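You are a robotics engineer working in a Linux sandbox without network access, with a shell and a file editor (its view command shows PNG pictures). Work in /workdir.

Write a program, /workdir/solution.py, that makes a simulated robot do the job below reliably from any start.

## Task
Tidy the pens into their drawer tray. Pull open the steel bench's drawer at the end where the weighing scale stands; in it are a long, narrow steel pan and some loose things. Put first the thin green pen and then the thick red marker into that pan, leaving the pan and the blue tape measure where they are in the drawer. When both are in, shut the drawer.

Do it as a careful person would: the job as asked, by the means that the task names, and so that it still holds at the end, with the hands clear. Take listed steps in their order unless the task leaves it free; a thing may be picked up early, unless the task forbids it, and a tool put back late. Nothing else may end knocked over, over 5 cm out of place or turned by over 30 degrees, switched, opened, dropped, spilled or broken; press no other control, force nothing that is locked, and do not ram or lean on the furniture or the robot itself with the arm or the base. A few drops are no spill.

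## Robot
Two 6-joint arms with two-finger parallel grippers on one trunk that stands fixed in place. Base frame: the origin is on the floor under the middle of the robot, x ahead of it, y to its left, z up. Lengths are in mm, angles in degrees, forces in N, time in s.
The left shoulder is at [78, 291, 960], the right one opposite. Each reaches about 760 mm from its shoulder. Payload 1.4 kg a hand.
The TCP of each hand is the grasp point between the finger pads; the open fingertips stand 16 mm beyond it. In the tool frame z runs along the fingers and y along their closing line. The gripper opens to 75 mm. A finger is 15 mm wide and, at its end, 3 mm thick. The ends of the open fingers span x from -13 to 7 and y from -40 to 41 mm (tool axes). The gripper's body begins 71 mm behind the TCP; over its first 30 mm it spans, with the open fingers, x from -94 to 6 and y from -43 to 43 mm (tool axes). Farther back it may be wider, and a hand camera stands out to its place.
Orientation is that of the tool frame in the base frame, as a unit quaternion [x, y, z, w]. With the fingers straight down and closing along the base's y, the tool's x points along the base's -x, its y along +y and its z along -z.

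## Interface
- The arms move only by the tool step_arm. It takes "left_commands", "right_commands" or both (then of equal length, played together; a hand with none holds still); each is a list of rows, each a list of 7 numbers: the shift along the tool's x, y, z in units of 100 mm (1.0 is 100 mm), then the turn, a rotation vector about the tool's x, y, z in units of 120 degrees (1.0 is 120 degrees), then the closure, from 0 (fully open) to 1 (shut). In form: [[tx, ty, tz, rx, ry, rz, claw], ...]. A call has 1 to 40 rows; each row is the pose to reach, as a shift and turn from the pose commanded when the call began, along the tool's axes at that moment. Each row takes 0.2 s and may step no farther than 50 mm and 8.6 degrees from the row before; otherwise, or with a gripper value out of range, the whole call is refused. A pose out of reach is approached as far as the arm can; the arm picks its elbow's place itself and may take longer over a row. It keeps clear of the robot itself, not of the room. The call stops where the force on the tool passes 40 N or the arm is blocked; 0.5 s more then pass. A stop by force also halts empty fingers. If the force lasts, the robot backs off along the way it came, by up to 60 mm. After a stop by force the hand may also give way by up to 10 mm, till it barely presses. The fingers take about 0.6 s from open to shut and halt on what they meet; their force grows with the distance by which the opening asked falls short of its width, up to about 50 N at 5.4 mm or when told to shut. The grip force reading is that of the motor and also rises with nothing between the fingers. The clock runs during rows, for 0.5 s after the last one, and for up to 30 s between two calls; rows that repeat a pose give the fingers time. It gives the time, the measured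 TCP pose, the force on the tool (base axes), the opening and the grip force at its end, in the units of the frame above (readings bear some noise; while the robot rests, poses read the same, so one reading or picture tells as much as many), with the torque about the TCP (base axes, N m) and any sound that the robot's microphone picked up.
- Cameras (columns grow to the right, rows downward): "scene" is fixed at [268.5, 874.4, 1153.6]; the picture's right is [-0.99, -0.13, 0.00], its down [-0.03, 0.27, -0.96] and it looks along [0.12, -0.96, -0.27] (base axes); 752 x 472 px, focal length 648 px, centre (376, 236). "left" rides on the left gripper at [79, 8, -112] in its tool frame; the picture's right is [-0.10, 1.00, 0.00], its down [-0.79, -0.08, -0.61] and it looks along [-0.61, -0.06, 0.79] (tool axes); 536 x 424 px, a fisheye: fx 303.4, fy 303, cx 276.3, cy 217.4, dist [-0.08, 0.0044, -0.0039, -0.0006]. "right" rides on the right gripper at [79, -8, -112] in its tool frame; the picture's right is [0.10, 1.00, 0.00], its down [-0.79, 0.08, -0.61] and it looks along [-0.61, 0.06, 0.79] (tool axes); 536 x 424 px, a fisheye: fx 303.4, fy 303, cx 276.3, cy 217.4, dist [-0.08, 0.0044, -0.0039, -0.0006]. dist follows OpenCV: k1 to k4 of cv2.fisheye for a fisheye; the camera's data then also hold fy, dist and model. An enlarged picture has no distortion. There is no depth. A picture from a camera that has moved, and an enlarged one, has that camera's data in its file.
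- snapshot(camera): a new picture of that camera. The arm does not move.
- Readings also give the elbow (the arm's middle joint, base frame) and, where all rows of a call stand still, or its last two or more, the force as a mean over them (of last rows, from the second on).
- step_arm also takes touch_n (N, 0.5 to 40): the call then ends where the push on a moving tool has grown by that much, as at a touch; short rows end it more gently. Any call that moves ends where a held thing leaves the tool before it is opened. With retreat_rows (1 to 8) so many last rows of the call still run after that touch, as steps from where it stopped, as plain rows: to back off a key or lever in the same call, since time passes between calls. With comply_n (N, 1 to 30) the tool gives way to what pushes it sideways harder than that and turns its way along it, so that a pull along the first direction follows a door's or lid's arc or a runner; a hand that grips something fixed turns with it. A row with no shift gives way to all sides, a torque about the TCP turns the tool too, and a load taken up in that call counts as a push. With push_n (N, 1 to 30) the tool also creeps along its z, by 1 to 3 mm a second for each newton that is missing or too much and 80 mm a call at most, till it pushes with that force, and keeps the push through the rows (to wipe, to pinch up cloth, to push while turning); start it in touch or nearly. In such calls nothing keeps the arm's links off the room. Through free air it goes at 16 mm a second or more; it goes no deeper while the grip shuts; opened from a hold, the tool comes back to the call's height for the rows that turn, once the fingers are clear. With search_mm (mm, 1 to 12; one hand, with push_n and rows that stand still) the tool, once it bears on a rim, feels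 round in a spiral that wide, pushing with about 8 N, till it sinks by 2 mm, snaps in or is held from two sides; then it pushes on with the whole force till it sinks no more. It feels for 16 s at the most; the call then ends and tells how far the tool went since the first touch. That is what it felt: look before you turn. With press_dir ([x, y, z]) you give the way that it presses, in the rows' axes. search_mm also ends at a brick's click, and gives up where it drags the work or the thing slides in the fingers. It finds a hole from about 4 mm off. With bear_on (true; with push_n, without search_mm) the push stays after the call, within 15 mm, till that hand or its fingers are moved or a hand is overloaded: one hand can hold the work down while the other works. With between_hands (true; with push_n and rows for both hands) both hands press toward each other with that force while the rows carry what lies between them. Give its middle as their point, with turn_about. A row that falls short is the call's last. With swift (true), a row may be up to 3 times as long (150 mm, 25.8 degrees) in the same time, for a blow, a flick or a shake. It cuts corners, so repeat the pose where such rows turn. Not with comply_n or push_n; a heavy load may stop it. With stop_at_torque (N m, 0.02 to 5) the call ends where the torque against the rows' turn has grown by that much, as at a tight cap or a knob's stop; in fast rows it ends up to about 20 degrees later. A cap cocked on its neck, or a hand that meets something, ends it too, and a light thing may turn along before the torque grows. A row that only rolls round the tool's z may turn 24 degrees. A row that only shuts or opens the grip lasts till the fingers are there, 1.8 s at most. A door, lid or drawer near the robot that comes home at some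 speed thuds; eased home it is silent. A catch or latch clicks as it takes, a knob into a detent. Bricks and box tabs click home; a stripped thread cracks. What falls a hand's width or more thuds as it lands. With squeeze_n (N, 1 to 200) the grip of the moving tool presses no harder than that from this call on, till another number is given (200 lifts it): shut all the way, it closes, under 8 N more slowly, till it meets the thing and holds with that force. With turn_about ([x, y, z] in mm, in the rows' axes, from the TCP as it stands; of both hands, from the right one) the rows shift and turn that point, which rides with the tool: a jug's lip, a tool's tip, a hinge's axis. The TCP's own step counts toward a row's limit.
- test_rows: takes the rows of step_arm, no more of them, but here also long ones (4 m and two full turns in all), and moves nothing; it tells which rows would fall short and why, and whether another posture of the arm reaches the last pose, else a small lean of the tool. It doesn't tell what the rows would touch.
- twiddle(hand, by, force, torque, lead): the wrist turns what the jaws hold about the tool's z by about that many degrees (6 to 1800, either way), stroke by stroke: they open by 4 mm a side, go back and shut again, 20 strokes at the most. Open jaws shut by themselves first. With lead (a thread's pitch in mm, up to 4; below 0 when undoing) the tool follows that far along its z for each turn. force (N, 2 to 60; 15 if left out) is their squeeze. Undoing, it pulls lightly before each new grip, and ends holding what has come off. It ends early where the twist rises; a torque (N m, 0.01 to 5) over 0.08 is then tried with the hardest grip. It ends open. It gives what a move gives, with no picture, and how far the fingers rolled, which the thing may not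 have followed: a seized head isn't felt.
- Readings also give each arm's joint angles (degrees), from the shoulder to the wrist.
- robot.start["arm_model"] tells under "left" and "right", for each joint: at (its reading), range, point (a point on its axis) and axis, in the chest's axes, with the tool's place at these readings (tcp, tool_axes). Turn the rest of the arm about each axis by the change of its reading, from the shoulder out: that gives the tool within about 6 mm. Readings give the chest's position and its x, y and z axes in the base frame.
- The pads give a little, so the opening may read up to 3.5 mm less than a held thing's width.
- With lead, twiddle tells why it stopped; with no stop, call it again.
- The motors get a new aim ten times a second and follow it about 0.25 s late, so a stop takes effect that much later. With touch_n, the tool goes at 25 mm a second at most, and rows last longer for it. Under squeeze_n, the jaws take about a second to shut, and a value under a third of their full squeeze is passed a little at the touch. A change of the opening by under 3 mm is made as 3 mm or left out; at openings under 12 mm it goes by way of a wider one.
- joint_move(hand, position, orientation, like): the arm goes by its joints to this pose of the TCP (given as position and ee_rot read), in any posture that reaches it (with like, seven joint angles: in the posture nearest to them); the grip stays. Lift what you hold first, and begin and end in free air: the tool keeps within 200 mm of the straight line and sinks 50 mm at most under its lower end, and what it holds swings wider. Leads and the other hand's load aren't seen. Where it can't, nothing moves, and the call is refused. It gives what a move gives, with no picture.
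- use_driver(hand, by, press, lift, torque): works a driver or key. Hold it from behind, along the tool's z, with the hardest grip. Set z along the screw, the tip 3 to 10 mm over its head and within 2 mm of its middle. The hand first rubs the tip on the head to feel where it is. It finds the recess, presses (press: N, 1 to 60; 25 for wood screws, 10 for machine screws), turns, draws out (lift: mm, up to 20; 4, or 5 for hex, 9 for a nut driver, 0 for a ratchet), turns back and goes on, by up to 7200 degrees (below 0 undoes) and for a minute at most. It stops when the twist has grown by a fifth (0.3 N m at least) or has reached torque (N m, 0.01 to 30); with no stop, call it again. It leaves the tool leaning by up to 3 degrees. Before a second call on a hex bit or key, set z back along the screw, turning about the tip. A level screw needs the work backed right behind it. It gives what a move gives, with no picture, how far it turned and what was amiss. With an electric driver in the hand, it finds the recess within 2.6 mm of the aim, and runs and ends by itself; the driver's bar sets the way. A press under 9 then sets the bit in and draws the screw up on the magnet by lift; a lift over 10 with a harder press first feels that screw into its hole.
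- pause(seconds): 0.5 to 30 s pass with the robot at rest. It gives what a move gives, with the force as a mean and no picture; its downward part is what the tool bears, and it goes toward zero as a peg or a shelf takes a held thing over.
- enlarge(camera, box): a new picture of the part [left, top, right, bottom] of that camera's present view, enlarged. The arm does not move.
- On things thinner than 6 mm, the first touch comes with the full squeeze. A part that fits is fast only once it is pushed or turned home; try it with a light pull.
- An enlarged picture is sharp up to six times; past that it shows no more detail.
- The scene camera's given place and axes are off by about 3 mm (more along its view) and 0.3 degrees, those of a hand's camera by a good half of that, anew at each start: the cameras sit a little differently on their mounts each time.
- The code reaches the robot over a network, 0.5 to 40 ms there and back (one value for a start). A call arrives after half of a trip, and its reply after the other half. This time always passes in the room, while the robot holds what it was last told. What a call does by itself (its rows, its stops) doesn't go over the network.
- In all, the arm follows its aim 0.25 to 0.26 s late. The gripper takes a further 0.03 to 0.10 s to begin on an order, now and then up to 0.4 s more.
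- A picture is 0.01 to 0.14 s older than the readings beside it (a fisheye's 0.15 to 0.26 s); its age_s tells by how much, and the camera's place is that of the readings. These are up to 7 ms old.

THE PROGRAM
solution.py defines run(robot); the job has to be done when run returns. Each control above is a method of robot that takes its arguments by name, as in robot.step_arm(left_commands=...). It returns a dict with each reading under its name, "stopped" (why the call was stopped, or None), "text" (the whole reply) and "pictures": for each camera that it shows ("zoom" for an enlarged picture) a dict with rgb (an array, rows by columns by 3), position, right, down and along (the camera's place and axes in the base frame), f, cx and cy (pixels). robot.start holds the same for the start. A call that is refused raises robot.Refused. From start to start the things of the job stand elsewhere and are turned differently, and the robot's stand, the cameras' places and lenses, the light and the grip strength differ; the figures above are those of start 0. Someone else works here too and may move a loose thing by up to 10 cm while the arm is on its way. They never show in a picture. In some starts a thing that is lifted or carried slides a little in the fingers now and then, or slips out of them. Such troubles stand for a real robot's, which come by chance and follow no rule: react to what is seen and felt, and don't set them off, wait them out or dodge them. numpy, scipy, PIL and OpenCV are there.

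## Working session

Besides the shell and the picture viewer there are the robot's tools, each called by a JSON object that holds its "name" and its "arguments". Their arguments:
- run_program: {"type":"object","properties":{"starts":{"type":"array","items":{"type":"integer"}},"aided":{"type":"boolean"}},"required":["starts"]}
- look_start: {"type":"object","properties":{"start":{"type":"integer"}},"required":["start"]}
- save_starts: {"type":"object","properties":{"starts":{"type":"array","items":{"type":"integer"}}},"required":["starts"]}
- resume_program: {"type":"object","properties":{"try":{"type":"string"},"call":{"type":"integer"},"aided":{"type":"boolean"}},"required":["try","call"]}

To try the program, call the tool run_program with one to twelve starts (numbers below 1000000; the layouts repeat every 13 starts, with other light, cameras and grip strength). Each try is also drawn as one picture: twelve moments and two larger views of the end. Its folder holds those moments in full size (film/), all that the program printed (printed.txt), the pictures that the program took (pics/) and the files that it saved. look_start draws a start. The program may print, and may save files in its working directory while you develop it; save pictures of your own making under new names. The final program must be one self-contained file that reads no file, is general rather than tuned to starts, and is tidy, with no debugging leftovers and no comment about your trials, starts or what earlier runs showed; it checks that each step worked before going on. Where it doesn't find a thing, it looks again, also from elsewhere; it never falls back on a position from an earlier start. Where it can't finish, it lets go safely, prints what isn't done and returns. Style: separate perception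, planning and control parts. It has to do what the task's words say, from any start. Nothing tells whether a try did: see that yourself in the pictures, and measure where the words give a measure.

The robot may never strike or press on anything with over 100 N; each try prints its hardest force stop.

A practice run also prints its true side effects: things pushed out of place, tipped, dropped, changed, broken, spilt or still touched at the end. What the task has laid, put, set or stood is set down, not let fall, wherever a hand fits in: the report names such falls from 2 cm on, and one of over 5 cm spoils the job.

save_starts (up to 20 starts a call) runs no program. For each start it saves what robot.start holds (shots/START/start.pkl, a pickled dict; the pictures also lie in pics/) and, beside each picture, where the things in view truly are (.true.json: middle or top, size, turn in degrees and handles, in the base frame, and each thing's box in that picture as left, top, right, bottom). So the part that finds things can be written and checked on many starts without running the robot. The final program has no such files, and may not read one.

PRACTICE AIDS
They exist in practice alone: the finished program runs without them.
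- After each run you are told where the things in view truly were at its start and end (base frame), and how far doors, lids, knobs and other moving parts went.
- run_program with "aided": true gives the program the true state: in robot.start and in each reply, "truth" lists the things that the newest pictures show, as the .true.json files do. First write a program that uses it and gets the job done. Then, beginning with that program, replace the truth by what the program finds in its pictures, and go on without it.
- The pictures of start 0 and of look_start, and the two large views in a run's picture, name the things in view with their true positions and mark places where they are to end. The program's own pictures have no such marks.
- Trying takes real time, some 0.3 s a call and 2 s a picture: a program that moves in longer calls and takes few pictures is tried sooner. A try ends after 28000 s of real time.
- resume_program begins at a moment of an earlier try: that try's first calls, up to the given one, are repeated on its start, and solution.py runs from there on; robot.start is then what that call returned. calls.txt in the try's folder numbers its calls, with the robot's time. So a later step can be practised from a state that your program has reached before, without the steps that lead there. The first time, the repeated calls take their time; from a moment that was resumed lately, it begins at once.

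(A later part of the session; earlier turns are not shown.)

{"name": "run_program", "arguments": {"starts": [140,141,142,143,144,145,146,147], "aided": true}}

```text
start 140: the program ran to its end; ended at 284 s after 135 calls; force stops 0; side effects: marker was dropped, not set down; marker pen was let fall 10 cm into its place; picture: runs/015_start140/film.png
truly, at the start (base frame, mm): tool drawer middle [866.0, -100.0, 771.0], slid to 0.0 (shut 0.0, open 380.0)
truly, at the end (base frame, mm): tool drawer middle [866.0, -100.0, 771.0], slid to -0.0 (shut 0.0, open 380.0)
truly, parts that move: tool drawer slides from 0 (shut) to 380 (open) mm: 0 at the start, 0 to 380 on the way, -0 at the end; bucket handle turns from 93 (shut) to -93 (open) degrees: 93 at the start, 93 to 93 on the way, 93 at the end
Setback: lost on purpose
Setback: lost on purpose
Done.

start 141: the program ran to its end; ended at 297 s after 137 calls; force stops 0; side effects: pen was dropped, not set down; marker was dropped, not set down; pen was let fall 11 cm into its place; marker pen was let fall 10 cm into its place; picture: runs/015_start141/film.png
truly, at the start (base frame, mm): tool drawer middle [866.0, -50.0, 771.0], slid to 0.0 (shut 0.0, open 380.0)
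truly, at the end (base frame, mm): tool drawer middle [866.0, -50.0, 771.0], slid to -0.0 (shut 0.0, open 380.0); pen middle [930.0, -133.0, 744.0], turned 113.0 degrees; small steel pan middle [916.0, -144.0, 767.0], turned -68.0 degrees; marker pen middle [903.0, -150.0, 748.0], turned 112.0 degrees
truly, parts that move: tool drawer slides from 0 (shut) to 380 (open) mm: 0 at the start, 0 to 380 on the way, -0 at the end; bucket handle turns from 93 (shut) to -93 (open) degrees: 93 at the start, 93 to 93 on the way, 93 at the end
Setback: lost on purpose
Setback: lost on purpose
Done.

start 142: the program ran to its end; ended at 294 s after 141 calls; force stops 0; side effects: marker was dropped, not set down; marker pen was let fall 9 cm into its place; picture: runs/015_start142/film.png
truly, at the start (base frame, mm): tool drawer middle [816.0, -50.0, 771.0], slid to 0.0 (shut 0.0, open 380.0)
truly, at the end (base frame, mm): tool drawer middle [816.0, -50.0, 771.0], slid to -0.0 (shut 0.0, open 380.0); pen middle [840.0, -167.0, 743.0], turned 161.0 degrees; small steel pan middle [834.0, -153.0, 767.0], turned 118.0 degrees; marker pen middle [832.0, -120.0, 749.0], turned -41.0 degrees
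truly, parts that move: tool drawer slides from 0 (shut) to 380 (open) mm: 0 at the start, 0 to 380 on the way, -0 at the end; bucket handle turns from 93 (shut) to -93 (open) degrees: 93 at the start, 93 to 93 on the way, 93 at the end
Setback: lost on purpose
Setback: lost on purpose
Done.

start 143: the program ran to its end; ended at 462 s after 197 calls; force stops 0; side effects: none; picture: runs/015_start143/film.png
truly, at the start (base frame, mm): tool drawer middle [816.0, 0.0, 771.0], slid to 0.0 (shut 0.0, open 380.0)
truly, at the end (base frame, mm): tool drawer middle [816.0, 0.0, 771.0], slid to -0.0 (shut 0.0, open 380.0); pen middle [779.0, -60.0, 744.0], turned -65.0 degrees; small steel pan middle [787.0, -99.0, 767.0], turned -88.0 degrees; marker pen middle [760.0, -77.0, 747.0], turned -65.0 degrees
truly, parts that move: tool drawer slides from 0 (shut) to 380 (open) mm: 0 at the start, 0 to 380 on the way, -0 at the end; bucket handle turns from 93 (shut) to -93 (open) degrees: 93 at the start, 93 to 93 on the way, 93 at the end
Setback: lost on purpose
Setback: the green pen is not where it was
Setback: the green pen is not where it was
Setback: the green pen is not where it was
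Setback: lost on purpose
Setback: the fingers missed the red marker
Setback: the fingers missed the red marker
Setback: the fingers missed the red marker
Done.

start 144: the program ran to its end; ended at 361 s after 167 calls; force stops 0; side effects: small pan was pushed out of place; pen was dropped, not set down; pen was let fall 12 cm into its place; picture: runs/015_start144/film.png
truly, at the start (base frame, mm): tool drawer middle [816.0, -50.0, 771.0], slid to 0.0 (shut 0.0, open 380.0)
truly, at the end (base frame, mm): tool drawer middle [816.0, -50.0, 771.0], slid to -0.0 (shut 0.0, open 380.0); pen middle [821.0, -112.0, 743.0], turned -90.0 degrees; small steel pan middle [770.0, -132.0, 767.0], turned -90.0 degrees; marker pen middle [753.0, -143.0, 747.0], turned -77.0 degrees
truly, parts that move: tool drawer slides from 0 (shut) to 380 (open) mm: 0 at the start, 0 to 380 on the way, -0 at the end; bucket handle turns from 93 (shut) to -93 (open) degrees: 93 at the start, 93 to 93 on the way, 93 at the end
Setback: lost on purpose
Setback: the fingers missed the green pen
Setback: the green pen is not where it was
Setback: the fingers missed the green pen
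Setback: lost on purpose
Done.

start 145: the program ran to its end; ended at 287 s after 138 calls; force stops 0; side effects: marker was dropped, not set down; marker pen was let fall 8 cm into its place; picture: runs/015_start145/film.png
truly, at the start (base frame, mm): tool drawer middle [866.0, -50.0, 771.0], slid to 0.0 (shut 0.0, open 380.0)
truly, at the end (base frame, mm): tool drawer middle [866.0, -50.0, 771.0], slid to -0.0 (shut 0.0, open 380.0)
truly, parts that move: tool drawer slides from 0 (shut) to 380 (open) mm: 0 at the start, 0 to 380 on the way, -0 at the end; bucket handle turns from 93 (shut) to -93 (open) degrees: 93 at the start, 93 to 93 on the way, 93 at the end
Setback: lost on purpose
Setback: lost on purpose
Done.

start 146: the program ran to its end; ended at 311 s after 148 calls; force stops 0; side effects: pen was dropped, not set down; pen was let fall 9 cm into its place; picture: runs/015_start146/film.png
truly, at the start (base frame, mm): tool drawer middle [816.0, -50.0, 771.0], slid to 0.0 (shut 0.0, open 380.0)
truly, at the end (base frame, mm): tool drawer middle [816.0, -50.0, 771.0], slid to -0.0 (shut 0.0, open 380.0); pen middle [871.0, -151.0, 743.0], turned 151.0 degrees; small steel pan middle [864.0, -166.0, 767.0], turned -29.0 degrees; marker pen middle [851.0, -189.0, 749.0], turned 151.0 degrees
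truly, parts that move: tool drawer slides from 0 (shut) to 380 (open) mm: 0 at the start, 0 to 380 on the way, -0 at the end; bucket handle turns from 93 (shut) to -93 (open) degrees: 93 at the start, 93 to 93 on the way, 93 at the end
Setback: lost on purpose
Setback: lost on purpose
Done.

start 147: the program ran to its end; ended at 327 s after 151 calls; force stops 0; side effects: pen was dropped, not set down; pen was let fall 11 cm into its place; picture: runs/015_start147/film.png
truly, at the start (base frame, mm): tool drawer middle [866.0, -50.0, 771.0], slid to 0.0 (shut 0.0, open 380.0)
truly, at the end (base frame, mm): tool drawer middle [866.0, -50.0, 771.0], slid to -0.0 (shut 0.0, open 380.0); pen middle [860.0, -142.0, 743.0], turned 90.0 degrees; small steel pan middle [840.0, -157.0, 767.0], turned -90.0 degrees; marker pen middle [815.0, -137.0, 749.0], turned 92.0 degrees
truly, parts that move: tool drawer slides from 0 (shut) to 380 (open) mm: 0 at the start, 0 to 380 on the way, -0 at the end; bucket handle turns from 93 (shut) to -93 (open) degrees: 93 at the start, 93 to 93 on the way, 93 at the end
Setback: the left arm stopped (stopped in row 6 (left hand): the held thing left the tool; the commanded pose 
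Setback: lost on purpose
Setback: lost on purpose
Done.
```

```bash
cd /workdir && python dev/chk.py 015 | cut -c1-700; for s in 140 144; do echo == $s; sed -n '/DROP/,$p' runs/015_start$s/detail.txt | cut -c1-190 | head -120; done
```

```text
015_start140 | pen [ 3. 13.] z745 yaw4 mar [ 7. -0.] z749 yaw4 | min share 0.67 Done.
      moved pen [(25, [261.0, 104.0, 740.0, 164.0]), (56, [164.0, -65.0, 744.0, 122.0]), (74, [186.0, -105.0, 785.0, -85.0]), (75, [181.0, -105.0, 774.0, -85.0]), (76, [182.0, -105.0, 747.0, -85.0])]
      moved marker pen [(38, [127.0, 175.0, 744.0, -120.0]), (96, [151.0, -91.0, 747.0, 101.0]), (114, [146.0, -107.0, 789.0, -86.0]), (115, [141.0, -111.0, 777.0, -86.0]), (116, [144.0, -111.0, 748.0, -87.0]), (118, [164.0, -109.0, 749.0, -86.0])]
      Setback: lost on purpose
      Setback: lost on purpose
015_start141 | pen [-5. 17.] z744 yaw1 mar [  1. -14.] z748 yaw0 | min share 0.63 Done.
      moved pen [(25, [256.0, 172.0, 740.0, -133.0]), (58, [241.0, -49.0, 744.0, 139.0]), (76, [255.0, -79.0, 792.0, 112.0]), (77, [249.0, -83.0, 775.0, 113.0]), (78, [255.0, -83.0, 746.0, 113.0])]
      moved marker pen [(34, [166.0, 152.0, 744.0, 83.0]), (94, [211.0, -68.0, 748.0, -60.0]), (112, [230.0, -87.0, 784.0, 114.0]), (113, [224.0, -90.0, 776.0, 114.0]), (114, [230.0, -99.0, 750.0, 113.0])]
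      Setback: lost on purpose
      Setback: lost on purpose
015_start142 | pen [-15.   1.] z743 yaw43 mar [ 30. -14.] z749 yaw21 | min share 0.60 Done.
      moved pen [(25, [261.0, 159.0, 740.0, 54.0]), (56, [245.0, 59.0, 740.0, -22.0]), (78, [227.0, -100.0, 784.0, 113.0]), (79, [223.0, -97.0, 775.0, 113.0]), (80, [223.0, -94.0, 745.0, 114.0]), (96, [215.0, -117.0, 743.0, 161.0])]
      moved marker pen [(33, [139.0, 139.0, 744.0, 67.0]), (96, [183.0, -66.0, 748.0, -18.0]), (115, [207.0, -68.0, 793.0, -42.0]), (116, [205.0, -71.0, 782.0, -42.0]), (117, [206.0, -70.0, 755.0, -41.0])]
      Setback: lost on purpose
      Setback: lost on purpose
015_start143 | pen [-39.  -7.] z744 yaw23 mar [-23. -26.] z747 yaw23 | min share 0.64 Done.
      moved pen [(25, [213.0, 129.0, 740.0, 65.0]), (121, [169.0, -46.0, 745.0, -49.0]), (142, [159.0, -53.0, 745.0, -55.0]), (159, [146.0, -63.0, 745.0, -63.0]), (175, [153.0, -60.0, 744.0, -65.0])]
      moved marker pen [(36, [119.0, 113.0, 744.0, -65.0]), (121, [152.0, -57.0, 748.0, -54.0]), (156, [145.0, -63.0, 748.0, -60.0]), (159, [135.0, -74.0, 747.0, -63.0])]
      Setback: lost on purpose
      Setback: the green pen is not where it was
      Setback: the green pen is not where it was
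      Setback: the green pen is not where it was
      Setback: lost on purpose
      Setback: the fingers missed the red marker
      Setback: the fingers missed the red marker
      Setback: the fingers missed the red marker
015_start144 | pen [-20.  51.] z743 yaw0 mar [ 11. -17.] z747 yaw13 | min share 0.35 Done.
      moved pen [(25, [274.0, 221.0, 740.0, -14.0]), (58, [256.0, -28.0, 744.0, -72.0]), (70, [248.0, -29.0, 746.0, -76.0]), (71, [210.0, -39.0, 746.0, -78.0]), (77, [198.0, -53.0, 743.0, -92.0]), (89, [205.0, -52.0, 743.0, -92.0]), (97, [177.0, -56.0, 746.0, -77.0]), (98, [157.0, -59.0, 746.0, -80.0]), (104, [202.0, -61.0, 743.0, -90.0]), (135, [202.0, -60.0, 761.0, -90.0]), (137, [195.0, -62.0, 743.0, -90.0])]
      moved small steel pan [(25, [212.0, -61.0, 767.0, -72.0]), (77, [148.0, -69.0, 767.0, -91.0]), (85, [151.0, -69.0, 774.0, -91.0]), (88, [148.0, -69.0, 767.0, -91.0]), (89, [155.0, -68.0, 767.0, -91.0]), (104, [151.0, -78.0, 767.0, -90.0]), (135, [148.0, -78.0, 777.0, -90.0]), (137, [144.0, -82.0, 767.0, -90.0])]
      moved marker pen [(37, [98.0, 171.0, 744.0, -86.0]), (120, [141.0, -43.0, 749.0, -104.0]), (121, [132.0, -40.0, 747.0, -104.0]), (137, [132.0, -51.0, 749.0, -109.0]), (143, [144.0, -89.0, 786.0, -77.0]), (144, [141.0, -90.0, 777.0, -78.0]), (145, [144.0, -89.0, 759.0, -78.0]), (146, [144.0, -89.0, 752.0, -78.0]), (149, [127.0, -93.0, 747.0, -77.0])]
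      Setback: lost on purpose
      Setback: the fingers missed the green pen
      Setback: the green pen is not where it was
      Setback: the fingers missed the green pen
      Setback: lost on purpose
015_start145 | pen [ 5. 52.] z744 yaw2 mar [  6. -15.] z749 yaw2 | min share 0.61 Done.
      moved pen [(25, [178.0, 166.0, 740.0, 139.0]), (54, [296.0, -54.0, 743.0, 107.0]), (75, [302.0, -94.0, 786.0, 95.0]), (76, [300.0, -91.0, 776.0, 96.0]), (77, [301.0, -87.0, 744.0, 96.0]), (96, [333.0, -82.0, 744.0, 98.0])]
      moved marker pen [(36, [75.0, 45.0, 744.0, -86.0]), (91, [310.0, -78.0, 747.0, -83.0]), (113, [284.0, -94.0, 772.0, 97.0]), (115, [289.0, -87.0, 748.0, 97.0]), (120, [267.0, -90.0, 749.0, 98.0])]
      Setback: lost on purpose
      Setback: lost on purpose
015_start146 | pen [-1. 17.] z743 yaw0 mar [ -0. -26.] z749 yaw0 | min share 0.65 Done.
      moved pen [(25, [221.0, 77.0, 740.0, 157.0]), (53, [224.0, -85.0, 743.0, 151.0]), (70, [243.0, -106.0, 783.0, 151.0]), (71, [240.0, -106.0, 774.0, 151.0]), (72, [245.0, -101.0, 746.0, 151.0])]
      moved marker pen [(35, [132.0, 188.0, 744.0, 169.0]), (90, [217.0, 19.0, 744.0, 173.0]), (126, [230.0, -124.0, 794.0, 150.0]), (127, [226.0, -127.0, 783.0, 151.0]), (128, [228.0, -134.0, 752.0, 151.0])]
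      Setback: lost on purpose
      Setback: lost on purpose
015_start147 | pen [-15.  20.] z743 yaw0 mar [-20. -25.] z749 yaw2 | min share 0.59 Done.
      moved pen [(25, [250.0, 194.0, 740.0, -160.0]), (52, [238.0, 198.0, 739.0, -160.0]), (68, [179.0, -68.0, 744.0, 95.0]), (92, [184.0, -94.0, 787.0, 89.0]), (93, [178.0, -96.0, 774.0, 89.0]), (94, [183.0, -92.0, 746.0, 89.0])]
      moved marker pen [(36, [111.0, 133.0, 744.0, 97.0]), (109, [139.0, -65.0, 749.0, 99.0]), (127, [151.0, -86.0, 792.0, 93.0]), (128, [145.0, -88.0, 779.0, 93.0]), (129, [151.0, -86.0, 753.0, 93.0]), (132, [139.0, -87.0, 749.0, 92.0])]
      Setback: the left arm stopped (stopped in row 6 (left hand): the held thing left the tool; the commanded pose is now the measured one)
      Setback: lost on purpose
      Setback: lost on purpose
== 140
DROP green pen 18 [185.9 -44.1 863.2]
 56   gap right 30 -> 30.0 force 0
 57   gap right 0 -> 0.0 force 32
 58   gap right 35 -> 35.1 force 0
Setback: lost on purpose
 59   gap right 75 -> 75.1 force 0
 60   move right t 118 to [ 151. -130.  963.] miss [-1.5 -1.8  4.5 -0.5 -0.7 -0.2] F [-3.8 -0.2 -1.2] gap 75.1
 61 look right sc 91 0.88 0.14 op 380.7 (true 380.0) yaw -0.6 err [ 0.6 -1.3 -0.8  2.  -1.  -1.7  2.5 -0.9  0.5 -0.1 -0.3  0. ] at [ 151.9 -131.9  970. ]
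      pan 37 0.82 [ 163.8 -102.    90. ] true [ 164. -102.  -90.]
      green pen 0.98 seen 1.00 [163.9 -64.2 122.1] true [164. -65. 122.]
      red marker 0.70 seen 1.00 [ 129.6  181.1 -119.7] true [ 127.  175. -120.]
    plan right green pen pen [163.9 -64.2 122.1] along -1 z [ 30.   5. -95.] gap 33 margins [30.1 17.2 21.6 13.9]
 62   gap right 33 -> 32.1 force 0
 63   move right t 132 to [170.9 -71.4 851.7] miss [ 2.5 -2.8  4.4 -0.1 -0.6 -0.5] F [-0.5 -0.4  2.3] gap 32.1
 64 look right sc 52 0.83 0.00 op 380.1 (true 380.0) yaw -0.6 err [ 0.6 -1.4 -1.   2.  -1.  -1.6  0.6 -2.1 -0.5 -0.1 -0.1 -0.1] at [171.3 -75.8 855. ]
      green pen 0.97 seen 1.00 [163.4 -61.6 121.6] true [164. -65. 122.]
 65   move right t 135 to [166.4 -64.4 784.7] miss [ 0.  -0.4  0.2 -0.   0.1  0.5] F [0.2 0.  2.3] gap 32.1
 66 look right sc 42 0.82 0.00 op 380.4 (true 380.0) yaw -0.6 err [ 0.4 -1.4 -1.1  1.9 -1.  -1.7  0.4 -3.  -0.7 -0.3 -0.7 -0.2] at [166.4 -65.9 784.5]
      green pen 0.96 seen 1.00 [163.1 -61.5 121.2] true [164. -65. 122.]
 67   move right t 137 to [165.6 -63.6 776.7] miss [ 0.8  0.4  0.3  0.  -0.5  0.2] F [-0.2  0.   1.3] gap 32.1
 68   move right t 139 to [164.4 -62.3 752.7] miss [ 0.7  1.3  3.9  0.3  0.2 -0.2] F [ 0.3 -0.8  4. ] gap 31.9
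 69   gap right 0 -> 8.9 force 30
 70   move right t 144 to [170.1 -68.7 851.7] miss [ -9.8   1.7 -16.9  -0.5   2.7  -0.2] F [ 0.2  0.5 -2.2] gap 8.9
    plan right green pen pen [ 181.1 -108.7  -84.8] along -1 z [ 30.   5. -95.] gap 21 margins [25.  26.6 38.1 17.8]
 72   move right t 153 to [ 179.3 -107.7  852.6] miss [ 3.5 -1.9  3.2  0.3 -0.3  0.3] F [-0.5 -0.4 -0.8] gap 8.9
 73 look right sc 62 0.80 0.00 op 381.2 (true 380.0) yaw -0.6 err [ 0.2 -1.6 -1.2  1.9 -1.1 -1.6  1.3 -3.8 -0.3 -0.1 -0.3 -0.2] at [ 184.5 -111.1  856.2]
      pan 28 0.44 [ 163.9 -100.3   89.9] true [ 164. -102.  -90.]
      red marker 0.00 seen 0.00 [ 129.5  181.2 -119.7] true [ 127.  175. -120.]
 74   move right t 157 to [ 179.3 -106.1  785.6] miss [ 4.5 -0.1  9.7  0.7 -1.3  0.1] F [-1.4 -0.8  2. ] gap 8.9
 75   move right t 158 to [ 179.3 -106.1  785.6] miss [ 0.4 -0.2 -0.4 -0.5 -0.3 -0.4] F [-0.5 -0.4  1.4] gap 8.9
 76   move right t 160 to [ 179.3 -106.1  755.6] miss [ 0.8 -0.4  1.8 -0.4  0.2 -0. ] F [ 0.  -0.8  1.6] gap 8.9
 77   gap right 21 -> 20.8 force 0
 78   move right t 163 to [ 179.3 -106.1  852.6] miss [ -7.4  -1.6 -13.3  -0.7   1.6   0.2] F [ 0.2 -0.7 -2.2] gap 20.8
 79 look right sc 59 0.76 0.00 op 381.4 (true 380.0) yaw -0.6 err [ 0.  -1.6 -1.2  1.8 -1.1 -1.6  1.  -3.6 -0.6 -0.  -0.5 -0.2] at [ 171.7 -107.6  839. ]
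      green pen 0.90 seen 1.00 [ 176.8 -105.6  -84.6] true [ 177. -105.  -86.]
      red marker 0.00 seen 0.00 [ 129.5  181.2 -119.7] true [ 127.  175. -120.] unsure
    plan right red marker pen [ 129.6  181.1 -119.7] along 1 z [-40. -35. -85.] gap 44 margins [35.2 10.4 34.9 18. ]
 80   gap right 44 -> 43.7 force 0
 82   move right t 176 to [145.2 120.3 851.1] miss [ 5.4 -0.5 12.   0.4 -1.4 -0.8] F [-4.3 -3.2  0.2] gap 43.7
 83 look right sc 32 0.72 0.00 op 381.8 (true 380.0) yaw -0.6 err [ 0.1 -1.6 -1.5  1.8 -1.1 -1.6  0.3 -0.1 -1.8 -0.2 -0.2 -0.2] at [150.3 123.4 861.7]
      red marker 0.86 seen 1.00 [ 129.6  180.  -120.4] true [ 127.  175. -120.]
 84   move right t 178 to [136.7 159.4 784.1] miss [-0.5  1.6  5.2  0.6 -0.2  0.9] F [-2.7 -2.1  0.9] gap 43.7
 85 look right sc 14 0.72 0.00 op 382.0 (true 380.0) yaw -0.6 err [ 0.1 -1.6 -1.6  1.8 -1.1 -1.6  0.7 -0.6 -2.4  0.1  0.  -0.2] at [136.9 160.5 788.6]
      red marker 0.80 seen 1.00 [ 130.6  181.1 -120.8] true [ 127.  175. -120.]
 86   move right t 180 to [136.7 165.3 776.1] miss [-2.8 -0.9 -3.3 -0.3  0.7 -0.3] F [-1.8 -1.8  1.4] gap 43.7
 87   move right t 181 to [136.7 165.3 776.1] miss [-0.9  0.3 -1.8  0.   0.3 -0.2] F [-5.  -3.3  0.7] gap 43.7
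 88   move right t 183 to [134.1 177.3 752.1] miss [ 3.2 -1.1  7.7 -0.1 -0.1  0. ] F [-5.4 -3.4  2.4] gap 43.7
 89   move right t 184 to [134.1 177.3 754.1] miss [ 4.5  5.3  5.3  0.7 -0.9  0.2] F [5.  2.2 3.4] gap 43.7
 90   move right t 186 to [134.1 177.3 754.1] miss [ 3.5  4.6  4.6  0.8 -1.1  0. ] F [4.1 1.8 5.6] gap 43.5
 91   move right t 187 to [134.1 177.3 754.1] miss [ 3.4  4.   4.3  1.  -0.8 -0. ] F [5.3 2.9 6.6] gap 43.5
 92   gap right 0 -> 15.9 force 25
 93   move right t 192 to [146.1 120.2 851.1] miss [-13.6  -5.7 -26.4  -3.6   3.4   0.4] F [-0.3  0.5 -2.6] gap 15.9
    plan right red marker pen [ 144.1 -113.    95.1] along 1 z [-40. -35. -85.] gap 28 margins [14.1 18.4 33.9 16.1]
 95   move right t 199 to [ 145.5 -102.4  866.4] miss [ 3.5  2.8  3.   0.9 -0.4  0.3] F [4.5 2.6 0. ] gap 15.9
DROP red marker 23 [ 145.5 -102.4  866.4]
 96   gap right 30 -> 29.7 force 0
 97   gap right 0 -> 0.0 force 38
 98   gap right 44 -> 44.3 force 0
Setback: lost on purpose
 99   gap right 75 -> 75.1 force 0
100   move right t 208 to [ 151. -130.  963.] miss [-1.3  0.4 -2.4 -0.2  0.3 -0.1] F [ 2.  -0.3  1.2] gap 75.1
101 look right sc 92 0.84 0.48 op 382.1 (true 380.0) yaw -0.6 err [ 0.2 -1.5 -1.4  1.9 -1.1 -1.6  1.5  1.8  1.6 -0.1  0.2  0.1] at [ 150.8 -126.9  964.9]
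      pan 34 0.78 [ 163.8 -101.2   90.2] true [ 164. -102.  -90.]
      green pen 0.95 seen 1.00 [ 176.2 -102.9  -84.6] true [ 177. -105.  -86.]
      red marker 0.87 seen 1.00 [149.6 -89.2 100.9] true [151. -91. 101.]
    plan right red marker pen [149.6 -89.2 100.9] along 0 z [-13.  10. -99.] gap 30 margins [ 5.8 20.5 33.2 24.5]
102   gap right 30 -> 30.0 force 0
103   move right t 221 to [152.5 -85.3 851.9] miss [ 3.6 -0.6  6.   0.8 -0.5 -0.3] F [-2.1 -0.8  1.4] gap 30.0
104 look right sc 65 0.82 0.00 op 382.8 (true 380.0) yaw -0.6 err [-0.1 -1.6 -1.4  1.8 -1.1 -1.5  1.3 -2.6 -0.2  0.1 -0.5 -0.1] at [156.6 -90.7 856. ]
      red marker 0.91 seen 1.00 [150.  -91.6 101.9] true [151. -91. 101.]
105   move right t 224 to [151.5 -90.3 784.9] miss [ 1.6 -0.6  3.6  0.2 -0.7 -0.3] F [ 1.3 -1.   1.5] gap 30.0
106 look right sc 47 0.82 0.00 op 383.6 (true 380.0) yaw -0.6 err [-0.2 -1.6 -1.5  1.8 -1.1 -1.5  1.3 -2.3 -0.9  0.1 -0.3 -0.5] at [153.6 -90.5 787.7]
      red marker 0.89 seen 1.00 [150.5 -93.1 101.1] true [151. -91. 101.]
107   move right t 226 to [151.8 -92.1 776.9] miss [-0.3  1.1 -0.2  0.2 -0.1  0.2] F [-0.5 -0.4  1.4] gap 30.0
108   move right t 227 to [151.4 -92.9 752.9] miss [ 1.   0.7  3.2 -0.5 -0.1  0.1] F [-1.4 -0.2  2.8] gap 30.0
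109   gap right 0 -> 15.9 force 23
110   move right t 231 to [153.4 -89.3 851.9] miss [ -6.5  -3.  -15.   -0.8   2.1   0.2] F [ 1.  -0.9 -2.7] gap 15.9
    plan right red marker pen [ 140.9 -107.1  -87.4] along 0 z [-13.  10. -99.] gap 28 margins [15.1 19.9 33.4 20. ]
112   move right t 240 to [ 142.7 -107.3  853.4] miss [ 1.9  1.4  2.1 -0.5 -0.1 -0.4] F [5.5 0.4 0.2] gap 15.9
113 look right sc 66 0.88 0.00 op 383.8 (true 380.0) yaw -0.6 err [-0.2 -1.6 -1.6  1.8 -1.1 -1.5 -1.6  0.9 -1.3  0.1 -0.2 -0.3] at [ 141.5 -102.7  854.9]
      pan 37 0.00 [163.9 -99.8  89.9] true [ 164. -102.  -90.]
      green pen 0.93 seen 1.00 [ 176.3 -103.1  -85.3] true [ 177. -105.  -86.]
114   move right t 243 to [ 142.7 -107.3  786.4] miss [ 4.6  3.6 10.9  0.6 -1.6  0.3] F [-0.8  1.3  1.5] gap 15.9
115   move right t 245 to [ 142.7 -107.3  786.4] miss [-1.1 -1.1 -1.2  0.1  0.   0.4] F [0.4 1.  1.4] gap 15.9
116   move right t 247 to [ 142.7 -107.3  756.4] miss [ 1.6  0.6 -0.4  0.2 -0.   0.1] F [ 0.  -0.7  2.3] gap 15.9
117   gap right 28 -> 28.9 force 0
118   move right t 250 to [ 142.7 -107.3  853.4] miss [ -2.6  -0.3 -12.9   0.1   0.6   0. ] F [-0.4 -0.1 -2.1] gap 28.9
119 look right sc 61 0.90 0.00 op 383.8 (true 380.0) yaw -0.6 err [-0.3 -1.6 -1.6  1.8 -1.1 -1.6 -1.9  1.5 -1.3  0.  -0.5 -0.2] at [ 139.9 -106.9  840.5]
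      green pen 0.94 seen 1.00 [ 176.5 -103.1  -85.7] true [ 178. -105.  -86.]
      red marker 0.85 seen 0.95 [ 164.8 -105.8  -86.3] true [ 164. -109.  -86.]
120   gap right 0 -> 0.0 force 37
121   move right t 255 to [ -7.4 -70.  906.2] miss [ 1.7  0.6  3.9  0.1 -0.5  0.3] F [1.9 2.7 0.2] gap 0.0
122 look right sc 51 0.74 0.56 op 383.4 (true 380.0) yaw -0.5 err [-0.2 -1.6 -1.6  1.7 -1.1 -1.6 -3.1  2.5  0.7 -0.1 -0.  -0.2] at [ -7.4 -68.  912.2]
123   move right t 258 to [ 15.7 -70.  840.1] miss [ 1.6  0.9  2.7  0.  -0.9 -0.1] F [1.  3.  0.7] gap 0.0
125   move right t 267 to [389.4 -70.  830.5] miss [-23.7  -4.8 -24.5  -3.3   5.8  -2.8] F [-19.3  -0.5   5.8] gap 0.0
126   move right t 269 to [ 83.6 -70.  830.5] miss [-23.9  -4.6 -24.1  -3.2   5.8  -3.2] F [-19.9  -0.7   5.4] gap 0.0
127   move right t 270 to [ 53.  -70.  830.5] miss [-24.1  -4.6 -24.2  -3.2   5.8  -3.3] F [-18.4  -1.8   5. ] gap 0.0
128   move right t 272 to [ 53.2 -70.  830.5] miss [-23.8  -4.4 -24.1  -3.1   5.8  -3.4] F [-21.1  -1.4   6.8] gap 0.0
129   move right t 273 to [ 52.9 -70.  830.5] miss [-24.   -4.5 -24.   -3.1   5.8  -3.4] F [-18.9  -1.2   5. ] gap 0.0
130   move right t 274 to [ 53.1 -70.  830.5] miss [-25.6  -4.3 -24.2  -3.3   6.2  -3.6] F [-24.3  -2.5   7. ] gap 0.0
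131   move right t 276 to [  6.  -70.  830.5] miss [-1.6 -6.5 -8.3 -0.1  0.9 -1.1] F [ 4.2  1.2 -3.4] gap 0.0
132   move right t 277 to [-61.  -75.3 847.2] miss [ 1.6  3.7  1.5 -0.4 -0.2  1.1] F [ 4.4  1.2 -3.1] gap 0.0
133 look right sc 40 0.90 0.68 op 5.0 (true -0.0) yaw -0.4 err [-0.3 -1.6 -1.9  1.7 -1.1 -1.6 -5.3 -1.5 -3.9 -0.3  0.3 -0.3] at [-60.5 -75.9 843.9]
135   move right t 284 to [-430.3 -326.1  985.6] miss [-5.8  0.3 -3.1  0.4 -1.   0.5] F [-2.   3.  -1.7] gap 0.0
Done.
== 144
DROP green pen 21 [215.6 -24.9 866.8]
 58   gap left 30 -> 30.6 force 0
 59   gap left 0 -> 0.0 force 20
 60   gap left 29 -> 28.9 force 0
Setback: lost on purpose
 61   gap left 75 -> 74.5 force 0
 62   move left t 126 to [151. 130. 943.] miss [ 3.8 -2.4 -9.1  0.5 -0.  -1. ] F [ 4.3 -3.5  1.8] gap 74.5
 63 look left sc 69 0.82 0.00 op 379.3 (true 380.0) yaw -0.7 err [ 1.8  0.8 -1.1  0.5 -1.8 -0.3  0.2 -1.2  0.1 -0.   0.  -0.1] at [155.9 124.9 936.5]
      pan 15 0.49 [211.9 -61.7 108. ] true [212. -61. -72.]
      green pen 0.66 seen 0.72 [258.7 -30.5 -71.6] true [256. -28. -72.]
      red marker 0.97 seen 1.00 [ 98.1 172.3 -85.8] true [ 98. 171. -86.]
    plan right green pen pen [258.7 -30.5 -71.6] along 27 z [ 20.  -1. -98.] gap 40 margins [-2.8  4.3  6.8 13.4]
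 64   move left t 136 to [  3.9 477.5 989.3] miss [-5.  -0.4  1.4  0.  -0.1  0.4] F [-1.8 -1.9 -1.7] gap 74.5
 65   gap right 40 -> 40.1 force 0
 66   move right t 142 to [267.3 -56.1 851.1] miss [-1.5 -0.4  3.1  0.4  0.  -0.1] F [-11.8  -5.4  -2.3] gap 40.1
 67 look right sc 40 0.73 0.00 op 379.5 (true 380.0) yaw -0.7 err [-3.5  2.   1.7  1.2 -2.5  1.3 -0.1  0.   0.1 -0.1 -0.8  0.2] at [263.2 -53.  853. ]
      green pen 0.81 seen 0.89 [257.1 -29.3 -73.4] true [256. -28. -72.]
 68   move right t 144 to [264.9 -55.1 784.1] miss [ 5.7  3.3 31.4  0.7 -2.   0.7] F [-2.  -0.1  8.6] gap 39.8
 69 look right sc 19 0.59 0.00 op 379.9 (true 380.0) yaw -0.7 err [-3.5  2.2  1.3  1.1 -2.6  1.3  0.6 -0.8 -1.8 -0.7 -0.8  0.2] at [271.7 -52.7 813.1]
      green pen 0.82 seen 0.90 [258.5 -29.3 -73. ] true [256. -28. -72.]
 70   move right t 148 to [266.5 -55.1 776.1] miss [ 21.3   6.7 -12.2   1.2  -4.7  -1.4] F [1.5 1.4 5. ] gap 40.5
 71   move right t 149 to [266.5 -55.1 776.1] miss [-13.8  -4.9 -15.2  -1.5   3.5   0.1] F [3.2 0.8 1.3] gap 40.1
 72   move right t 151 to [266.5 -55.1 752.1] miss [-11.2  -4.8   6.5  -0.8   2.7   0.2] F [6.1 2.2 4.5] gap 40.1
 73   move right t 153 to [266.5 -55.1 754.1] miss [-10.1  -3.9   3.2  -0.7   2.3   0.6] F [-6.8 -2.9  4.2] gap 40.5
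 74   move right t 154 to [266.5 -55.1 754.1] miss [-8.2 -3.3  2.7 -0.6  1.9  0.4] F [-8.7 -3.6  5.4] gap 40.5
 75   move right t 156 to [266.5 -55.1 754.1] miss [-0.1  0.1  3.3  0.1  0.1  0.2] F [-9.5 -2.4  5.9] gap 40.5
 76   gap right 0 -> 0.0 force 39
 77   gap right 40 -> 39.8 force 0
 78   move right t 163 to [266.5 -55.1 851.1] miss [  2.2   1.  -24.3  -0.2  -0.7  -1.1] F [ 8.   2.2 -0.5] gap 40.1
Setback: the fingers missed the green pen
 79   gap right 75 -> 75.1 force 0
 80   move right t 168 to [ 151. -130.  978.] miss [ 1.2  2.5  1.4 -0.4 -0.9 -0.4] F [4.8 0.9 2.3] gap 75.1
 81 look right sc 65 0.64 0.32 op 380.2 (true 380.0) yaw -0.8 err [-3.2  2.2  1.9  1.2 -2.6  1.3  1.4 -0.7  2.4 -0.2 -0.   0.1] at [ 153.5 -127.6  984.2]
      pan 33 0.65 [147.1 -69.6  88.9] true [148. -69. -91.]
      green pen 0.78 seen 1.00 [198.  -52.5 -91. ] true [198. -53. -92.]
      red marker 0.70 seen 1.00 [ 96.3 177.5 -86.3] true [ 98. 171. -86.]
    plan right green pen pen [198.  -52.5 -91. ] along 10 z [-23. -10. -97.] gap 32 margins [23.8 18.7 31.1 28.1]
 82   gap right 32 -> 32.0 force 0
 83   move right t 181 to [206.8 -81.7 851.9] miss [ 4.2 -1.3  8.9  0.1 -1.  -0.2] F [-0.9 -0.9  1.4] gap 32.0
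 84 look right sc 20 0.42 0.00 op 380.6 (true 380.0) yaw -0.7 err [-3.5  2.2  1.8  1.1 -2.7  1.2  0.3  0.1  0.8 -0.3 -0.8  0.4] at [210.2 -82.  859.1]
      green pen 0.98 seen 1.00 [197.9 -47.3 -90.8] true [198. -53. -92.]
 85   move right t 185 to [201.3 -62.8 784.9] miss [ 9.9 -8.4 31.6 -1.  -2.6 -1. ] F [-6.7 -5.4 12.4] gap 32.0
 86 look right sc 18 0.45 0.00 op 371.0 (true 380.0) yaw -0.7 err [ -3.5   2.2   1.8   1.1  -2.7   1.2 -11.6  -9.7  -1.    0.3  -1.7   0.3] at [189.6 -81.2 814.6]
      green pen 0.97 seen 1.00 [178.4 -57.2 -90.8] true [199. -53. -92.]
 87   gap right 32 -> 32.0 force 0
 88   move right t 189 to [206.7 -76.5 851.9] miss [-18.4  -1.3 -30.9  -1.4   4.4   0.7] F [-6.6 -2.   2.1] gap 32.0
Setback: the green pen is not where it was
 89   gap right 75 -> 74.8 force 0
 90   move right t 194 to [ 151. -130.  958.] miss [  1.4   3.2 -10.2   0.6   0.8   1.4] F [2.  0.9 1.2] gap 74.8
 91 look right sc 42 0.56 0.00 op 377.4 (true 380.0) yaw -0.7 err [-3.5  2.2  1.8  1.1 -2.7  1.2  4.3 -1.3  1.6  0.2  0.1 -0.2] at [ 174.8 -118.2  950.4]
      pan 29 0.66 [153.7 -69.   88.6] true [155. -68. -91.]
      green pen 0.79 seen 1.00 [205.2 -51.3 -91.3] true [205. -52. -92.]
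      red marker 0.67 seen 0.98 [ 97.1 178.9 -86.5] true [ 98. 171. -86.]
    plan right green pen pen [205.2 -51.3 -91.3] along 11 z [-26.  -4. -96.] gap 32 margins [30.4 19.5 36.1 34.2]
 92   gap right 32 -> 32.0 force 0
 93   move right t 207 to [206.2 -70.1 851.5] miss [ 3.  -0.4  3.8 -0.3 -0.7 -0.6] F [ 1.6 -0.4 -0.3] gap 32.0
 94 look right sc 21 0.43 0.00 op 379.8 (true 380.0) yaw -0.7 err [-3.6  2.4  1.7  1.  -2.8  1.1  1.3  2.3  0.3 -0.3 -0.6  0.4] at [208.7 -66.5 854. ]
      green pen 0.97 seen 1.00 [205.1 -43.  -90.9] true [205. -52. -92.]
 95   move right t 211 to [205.6 -56.6 784.5] miss [ 3.8 -2.2 32.7 -0.  -1.6 -0.1] F [-5.5 -3.7 11.5] gap 31.6
 96 look right sc 14 0.35 0.00 op 379.8 (true 380.0) yaw -0.7 err [-3.6  2.4  1.7  1.  -2.8  1.1  1.   1.9  0.2 -0.3 -0.5  0.3] at [209.2 -59.2 817.2]
      green pen 0.96 seen 1.00 [204.  -43.4 -90.8] true [205. -51. -92.]
 97   move right t 214 to [204.5 -56.4 776.5] miss [15.4  7.2 -8.7  0.7 -3.4  0.7] F [-1.3 -1.3  6.9] gap 32.0
 98   move right t 216 to [204.5 -56.4 776.5] miss [ -3.9   0.8 -13.2   0.1   1.3   0.7] F [-0.4 -0.5  2.1] gap 32.0
 99   move right t 217 to [204.3 -54.9 752.5] miss [-2.7  0.1  9.9  0.3  0.8  0.5] F [ 2.1 -0.6  7.5] gap 32.0
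100   move right t 218 to [204.3 -54.9 755.4] miss [-2.5 -0.8  6.5 -0.1  0.1 -0.1] F [-1.4 -1.5  9.5] gap 32.0
101   move right t 220 to [204.3 -54.9 755. ] miss [-2.7 -0.1  6.4 -0.2  0.3 -0.1] F [-4.5 -2.9 12.6] gap 32.0
102   gap right 0 -> 0.0 force 8
103   gap right 32 -> 32.0 force 0
104   move right t 226 to [205.1 -62.2 851.5] miss [-25.3  -9.1 -42.   -2.7   6.9   0.1] F [-0.4 -0.2 -2.2] gap 32.0
Setback: the fingers missed the green pen
105   gap right 75 -> 74.5 force 0
106   move right t 231 to [ 151. -130.  983.] miss [ 2.2  3.  -5.1  0.8 -0.5  0.5] F [ 0.5  1.1 -1.2] gap 74.5
107 look right sc 61 0.63 0.28 op 379.1 (true 380.0) yaw -0.7 err [-3.3  2.4  1.9  1.1 -2.8  1.1  1.7 -0.4  1.5  0.1  0.2 -0.1] at [ 153.6 -129.3  979.4]
      pan 35 0.66 [154.  -78.8  89.7] true [154. -79. -91.]
      green pen 0.74 seen 1.00 [205.8 -59.6 -90. ] true [205. -61. -90.]
      red marker 0.71 seen 1.00 [ 96.7 177.4 -86.5] true [ 98. 171. -86.]
    plan right red marker pen [ 96.7 177.4 -86.5] along 13 z [-40. -18. -90.] gap 37 margins [14.1  6.7 20.1 22.4]
108   gap right 37 -> 36.7 force 0
109   move right t 245 to [121.2 123.7 849.9] miss [ 3.2 -2.   6.4 -0.  -1.  -0.9] F [-4.8 -4.  -0.1] gap 36.7
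110 look right sc 40 0.72 0.00 op 380.8 (true 380.0) yaw -0.7 err [-3.2  2.2  1.6  1.1 -2.8  1.1  2.  -3.6 -3.4 -0.2  0.  -0.3] at [126.6 118.  851.1]
      red marker 0.81 seen 1.00 [ 98.  177.8 -86.6] true [ 98. 171. -86.]
111   move right t 248 to [107.3 152.9 782.9] miss [-1.7  1.7 -0.9  0.  -0.   0.7] F [-2.2 -3.4 -0.1] gap 36.7
112 look right sc 21 0.68 0.00 op 380.8 (true 380.0) yaw -0.7 err [-3.1  2.1  1.5  1.1 -2.8  1.1  2.2 -3.6 -3.3 -0.1  0.  -0.5] at [106.  154.4 782. ]
      red marker 0.65 seen 0.93 [ 98.4 179.6 -87.3] true [ 98. 171. -86.]
113   move right t 250 to [105.7 158.1 774.9] miss [ 0.  -0.6  2.5  0.1  0.2  0.2] F [-2.8 -3.4 -0.1] gap 36.7
114   move right t 251 to [105.7 158.1 774.9] miss [ 1.5  3.1  2.5  0.7 -0.1 -0.1] F [ 0.1 -1.1  2.8] gap 36.7
115   move right t 252 to [101.2 166.7 750.9] miss [ 1.6  1.5  5.1  0.6 -0.  -0.1] F [2.4 1.1 4.6] gap 36.4
116   move right t 254 to [101.2 166.7 752.9] miss [ 1.4  1.4  2.9  0.2 -0.3 -0.1] F [ 0.1 -2.2  4.5] gap 36.4
117   gap right 0 -> 16.0 force 25
118   move right t 258 to [122.7 125.9 849.9] miss [-10.3  -6.  -23.1  -2.6   1.7  -0.3] F [-0.7 -0.1 -2. ] gap 16.0
    plan right red marker pen [238.8 -64.2 -80.7] along 13 z [-40. -18. -90.] gap 28 margins [14.8 20.3 23.4 38. ]
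119   move right t 262 to [212.3 -35.9 864.6] miss [1.9 3.9 3.8 0.6 0.6 0.1] F [ 4.9  2.3 -0.6] gap 16.0
DROP red marker 19 [212.3 -35.9 864.6]
120   gap right 30 -> 29.9 force 0
121   gap right 0 -> 0.0 force 32
122   gap right 37 -> 37.1 force 0
Setback: lost on purpose
123   gap right 75 -> 75.1 force 0
124   move right t 272 to [ 151. -130.  983.] miss [ 0.8 -0.6 -2.1  0.2 -0.2  0.5] F [ 1.9  0.3 -1.3] gap 75.1
125 look right sc 65 0.63 0.43 op 380.1 (true 380.0) yaw -0.7 err [-2.8  2.1  1.9  1.2 -2.8  1.1  0.8 -0.2  3.  -0.   0.3  0. ] at [ 150.  -127.1  987.6]
      pan 30 0.56 [154.1 -79.2  89.7] true [154. -79. -90.]
      green pen 0.79 seen 1.00 [206.  -60.4 -90. ] true [205. -61. -90.]
      red marker 0.89 seen 1.00 [ 133.2  -36.9 -103.9] true [ 132.  -40. -104.]
    plan right red marker pen [ 133.2  -36.9 -103.9] along 11 z [-40.   8. -91.] gap 47 margins [ 5.5  6.5 -2.5 50.8]
126   gap right 47 -> 46.9 force 0
127   move right t 284 to [124.1 -59.1 849. ] miss [ 3.  -2.1  2.9 -0.2 -0.5 -0.9] F [ 3.3  1.6 -0.8] gap 46.9
128 look right sc 28 0.48 0.00 op 383.7 (true 380.0) yaw -0.7 err [-2.9  2.1  1.9  1.2 -2.8  1.1 -2.4 -0.6  0.6 -1.  -0.5  0.2] at [127.5 -61.7 849.5]
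      red marker 0.82 seen 0.98 [ 136.   -31.9 -104. ] true [ 132.  -40. -104.]
129   move right t 288 to [130.8 -46.1 785.5] miss [ 3.1  2.8  5.7  0.3 -1.4  0.5] F [-1.6 -2.6  1.3] gap 46.9
130 look right sc 15 0.40 0.00 op 383.7 (true 380.0) yaw -0.7 err [-2.9  2.1  1.9  1.2 -2.8  1.1 -1.7 -0.4  0.4 -0.7 -0.4  0.1] at [134.5 -43.1 791. ]
      red marker 0.50 seen 0.61 [ 136.5  -34.  -106. ] true [ 132.  -40. -104.]
131   move right t 290 to [131.3 -47.1 777.5] miss [ 3.   4.3  4.1  0.8 -0.5  0.7] F [-1.1 -2.   2.6] gap 46.9
132   move right t 292 to [131.3 -47.1 777.5] miss [ 4.1  3.4  2.9  0.8 -1.  -0.3] F [ 1.8 -0.5  3.2] gap 46.9
133   move right t 293 to [132.5 -44.7 753.5] miss [14.7  5.9 12.6  1.8 -3.1 -0.5] F [ 0.7 -1.5  7.1] gap 46.6
134   move right t 295 to [132.5 -44.7 759. ] miss [16.9  7.2  8.8  1.7 -2.9 -0.2] F [ 6.  -0.2  9.1] gap 46.2
135   move right t 297 to [132.5 -44.7 760.9] miss [ 7.   7.   6.7  1.7 -1.6  0. ] F [8.  2.4 8.3] gap 46.2
136   move right t 299 to [132.5 -44.7 760.5] miss [ 6.2  6.2  7.8  1.2 -1.9  0.1] F [ 6.6  3.9 10.4] gap 46.2
137   gap right 0 -> 16.0 force 24
138   move right t 304 to [127.  -56.1 852.5] miss [-33.4 -21.3 -36.4  -7.2  10.5   0.7] F [-0.5  0.  -3.3] gap 15.6
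    plan right red marker pen [239.1 -66.4 -80.9] along 11 z [-40.   8. -91.] gap 28 margins [14.7 19.7 29.  36.6]
```

```bash
cd /workdir && for d in runs/0*_start*; do f=$d/detail.txt; [ -f $f ] || f=$d/printed.txt; if grep -q -E "^Setback.*(left the tool|slipped)" $f; then s=${d##*start}; echo "== $d layout $((s%13))"; grep -E -B7 "^Setback.*(left the tool|slipped)" $f | grep -E "plan|move|gap .* force|Setback" | cut -c1-175; fi; done | tail -90
```

```text
== runs/009_start3 layout 3
 63   move right t 122 to [147.4 165.8 776.7] miss [ 2.2  1.6  1.9  0.4 -0.3 -0.1] F [0.5 0.  1. ] gap 43.6
 64   move right t 123 to [147.4 165.8 776.7] miss [ 1.1  1.3  0.3  0.2 -0.2 -0.1] F [1.  0.4 0.5] gap 43.6
 65   move right t 125 to [142.5 177.8 752.7] miss [-0.5 -1.1  4.6  0.1  0.6 -0.1] F [2.2 0.5 1.8] gap 43.6
 66   gap right 0 -> 15.8 force 21
 68   gap right 44 -> 43.6 force 0
 69   move right t 133 to [165.8 120.8 851.7] miss [ -3.2  -1.6 -12.2  -1.4   1.    0.1] F [ 3.7  1.7 -1.8] gap 43.6
Setback: the right arm stopped (stopped in row 11 (right hand): the held thing left the tool; the commanded pose is now the measured one)
== runs/010_start8 layout 8
 47   move left t 94 to [220.  143.1 773.2] miss [-0.1  0.2 -0.4  0.3  0.1  0.3] F [-3.4  1.5  0.2] gap 40.0
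 48   move left t 96 to [220.9 146.8 749.2] miss [ 1.2  0.2  0.9  0.  -0.1 -0.1] F [-0.6 -0.5  1.4] gap 40.0
 49   gap left 0 -> 11.3 force 22
 51   gap left 40 -> 40.0 force 0
 52   move left t 104 to [216.7 128.8 848.2] miss [ 0.   1.1 -5.7  0.4  0.3 -0.1] F [ 6.3 -3.8 -0.7] gap 40.0
Setback: the left arm stopped (stopped in row 11 (left hand): the held thing left the tool; the commanded pose is now the measured one)
== runs/011_start28 layout 2
 45   move right t 94 to [186.3 149.5 773.9] miss [ 2.5  3.8  2.3  0.7 -0.6  0.2] F [0.9 0.9 1.5] gap 35.9
 46   move right t 95 to [186.3 149.5 773.9] miss [-0.9  0.3 -3.2 -0.1  0.2  0.2] F [-1.2 -2.   0.5] gap 35.9
 47   move right t 97 to [186.5 153.9 749.9] miss [-0.6 -2.1  2.8 -0.3  0.5 -0.2] F [-1.9 -1.9  0.9] gap 35.9
 48   gap right 0 -> 11.1 force 24
 50   gap right 36 -> 35.9 force 0
 51   move right t 104 to [185.5 132.8 848.9] miss [-1.6 -2.1 -8.3 -0.7  0.6 -0.2] F [-1.6 -0.2 -1.8] gap 35.9
Setback: the right arm stopped (stopped in row 8 (right hand): the held thing left the tool; the commanded pose is now the measured one)
== runs/011_start30 layout 4
 47   move left t 98 to [225.5 180.  773.9] miss [ 0.3  0.7  0.6 -0.   0.3 -0. ] F [-1.2  0.2  0.4] gap 28.5
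 48   move left t 100 to [228.8 182.6 749.9] miss [-0.1 -1.5  1.6 -0.1  0.1  0.1] F [-2.7  0.2  3.2] gap 28.1
 49   gap left 0 -> 8.9 force 33
 51   gap left 29 -> 28.9 force 0
 52   move left t 107 to [213.2 170.  848.9] miss [-2.4  0.6 -8.4  0.3  1.3 -0.3] F [ 2.4 -0.4 -0.9] gap 28.9
Setback: the left arm stopped (stopped in row 6 (left hand): the held thing left the tool; the commanded pose is now the measured one)
== runs/011_start38 layout 12
 47   move left t 95 to [242.5 142.6 773.4] miss [ 1.5  0.2  0.7  0.2 -0.2 -0.1] F [ 0.1 -0.1  1.8] gap 29.4
 48   move left t 96 to [242.5 142.6 773.4] miss [ 0.1  0.5 -0.9  0.1 -0.  -0.2] F [ 3.5 -2.8  0.5] gap 29.4
 49   move left t 98 to [246.9 146.9 749.4] miss [-2.1 -0.8  0.8  0.1 -0.  -0.1] F [-1.  -0.3  3.5] gap 29.4
 50   gap left 0 -> 10.9 force 24
 52   gap left 29 -> 29.1 force 0
 53   move left t 105 to [225.9 126.2 848.4] miss [-3.8  1.4 -8.5  0.6  1.3  0. ] F [ 2.7 -1.8 -1.8] gap 29.1
Setback: the left arm stopped (stopped in row 10 (left hand): the held thing left the tool; the commanded pose is now the measured one)
== runs/014_start134 layout 4
 52   move left t 110 to [222.  180.5 774.1] miss [-0.4  0.8 -1.4  0.1 -0.1  0.2] F [-1.  -0.1  0.6] gap 31.7
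 53   move left t 112 to [224.6 182.7 750.1] miss [-1.1 -0.6  2.2  0.3 -0.  -0.2] F [-3.   1.   1.7] gap 31.7
 54   gap left 0 -> 8.3 force 36
 55   move left t 117 to [212.2 172.  849.1] miss [ -2.6   5.1 -16.9   0.8   1.9  -0.3] F [ 0.3 -0.6 -2.6] gap 8.3
    plan left green pen pen [183.7 -95.7  88.5] along 32 z [-42. -17. -89.] gap 21 margins [22.  23.  25.4 19. ]
 57   gap left 32 -> 32.0 force 0
Setback: the left arm stopped (stopped in row 4 (left hand): the held thing left the tool; the commanded pose is now the measured one)
== runs/015_start147 layout 4
 49   move left t 106 to [223.3 179.5 774.1] miss [-0.1  0.9  0.3  0.5  0.1  0.2] F [-0.5 -0.1  1.4] gap 32.5
 50   move left t 108 to [226.3 182.2 750.1] miss [ 0.9  1.1  2.3  0.1 -0.1 -0.2] F [ 2.7 -2.8  3.3] gap 32.2
 51   gap left 0 -> 9.0 force 34
 53   gap left 32 -> 31.9 force 0
 54   move left t 115 to [212.  169.4 849.1] miss [-2.8  1.4 -9.3  0.4  1.4 -0.3] F [-0.2  0.6 -2.6] gap 31.9
Setback: the left arm stopped (stopped in row 6 (left hand): the held thing left the tool; the commanded pose is now the measured one)grep: runs/002_start1/printed.txt: No such file or directory
```

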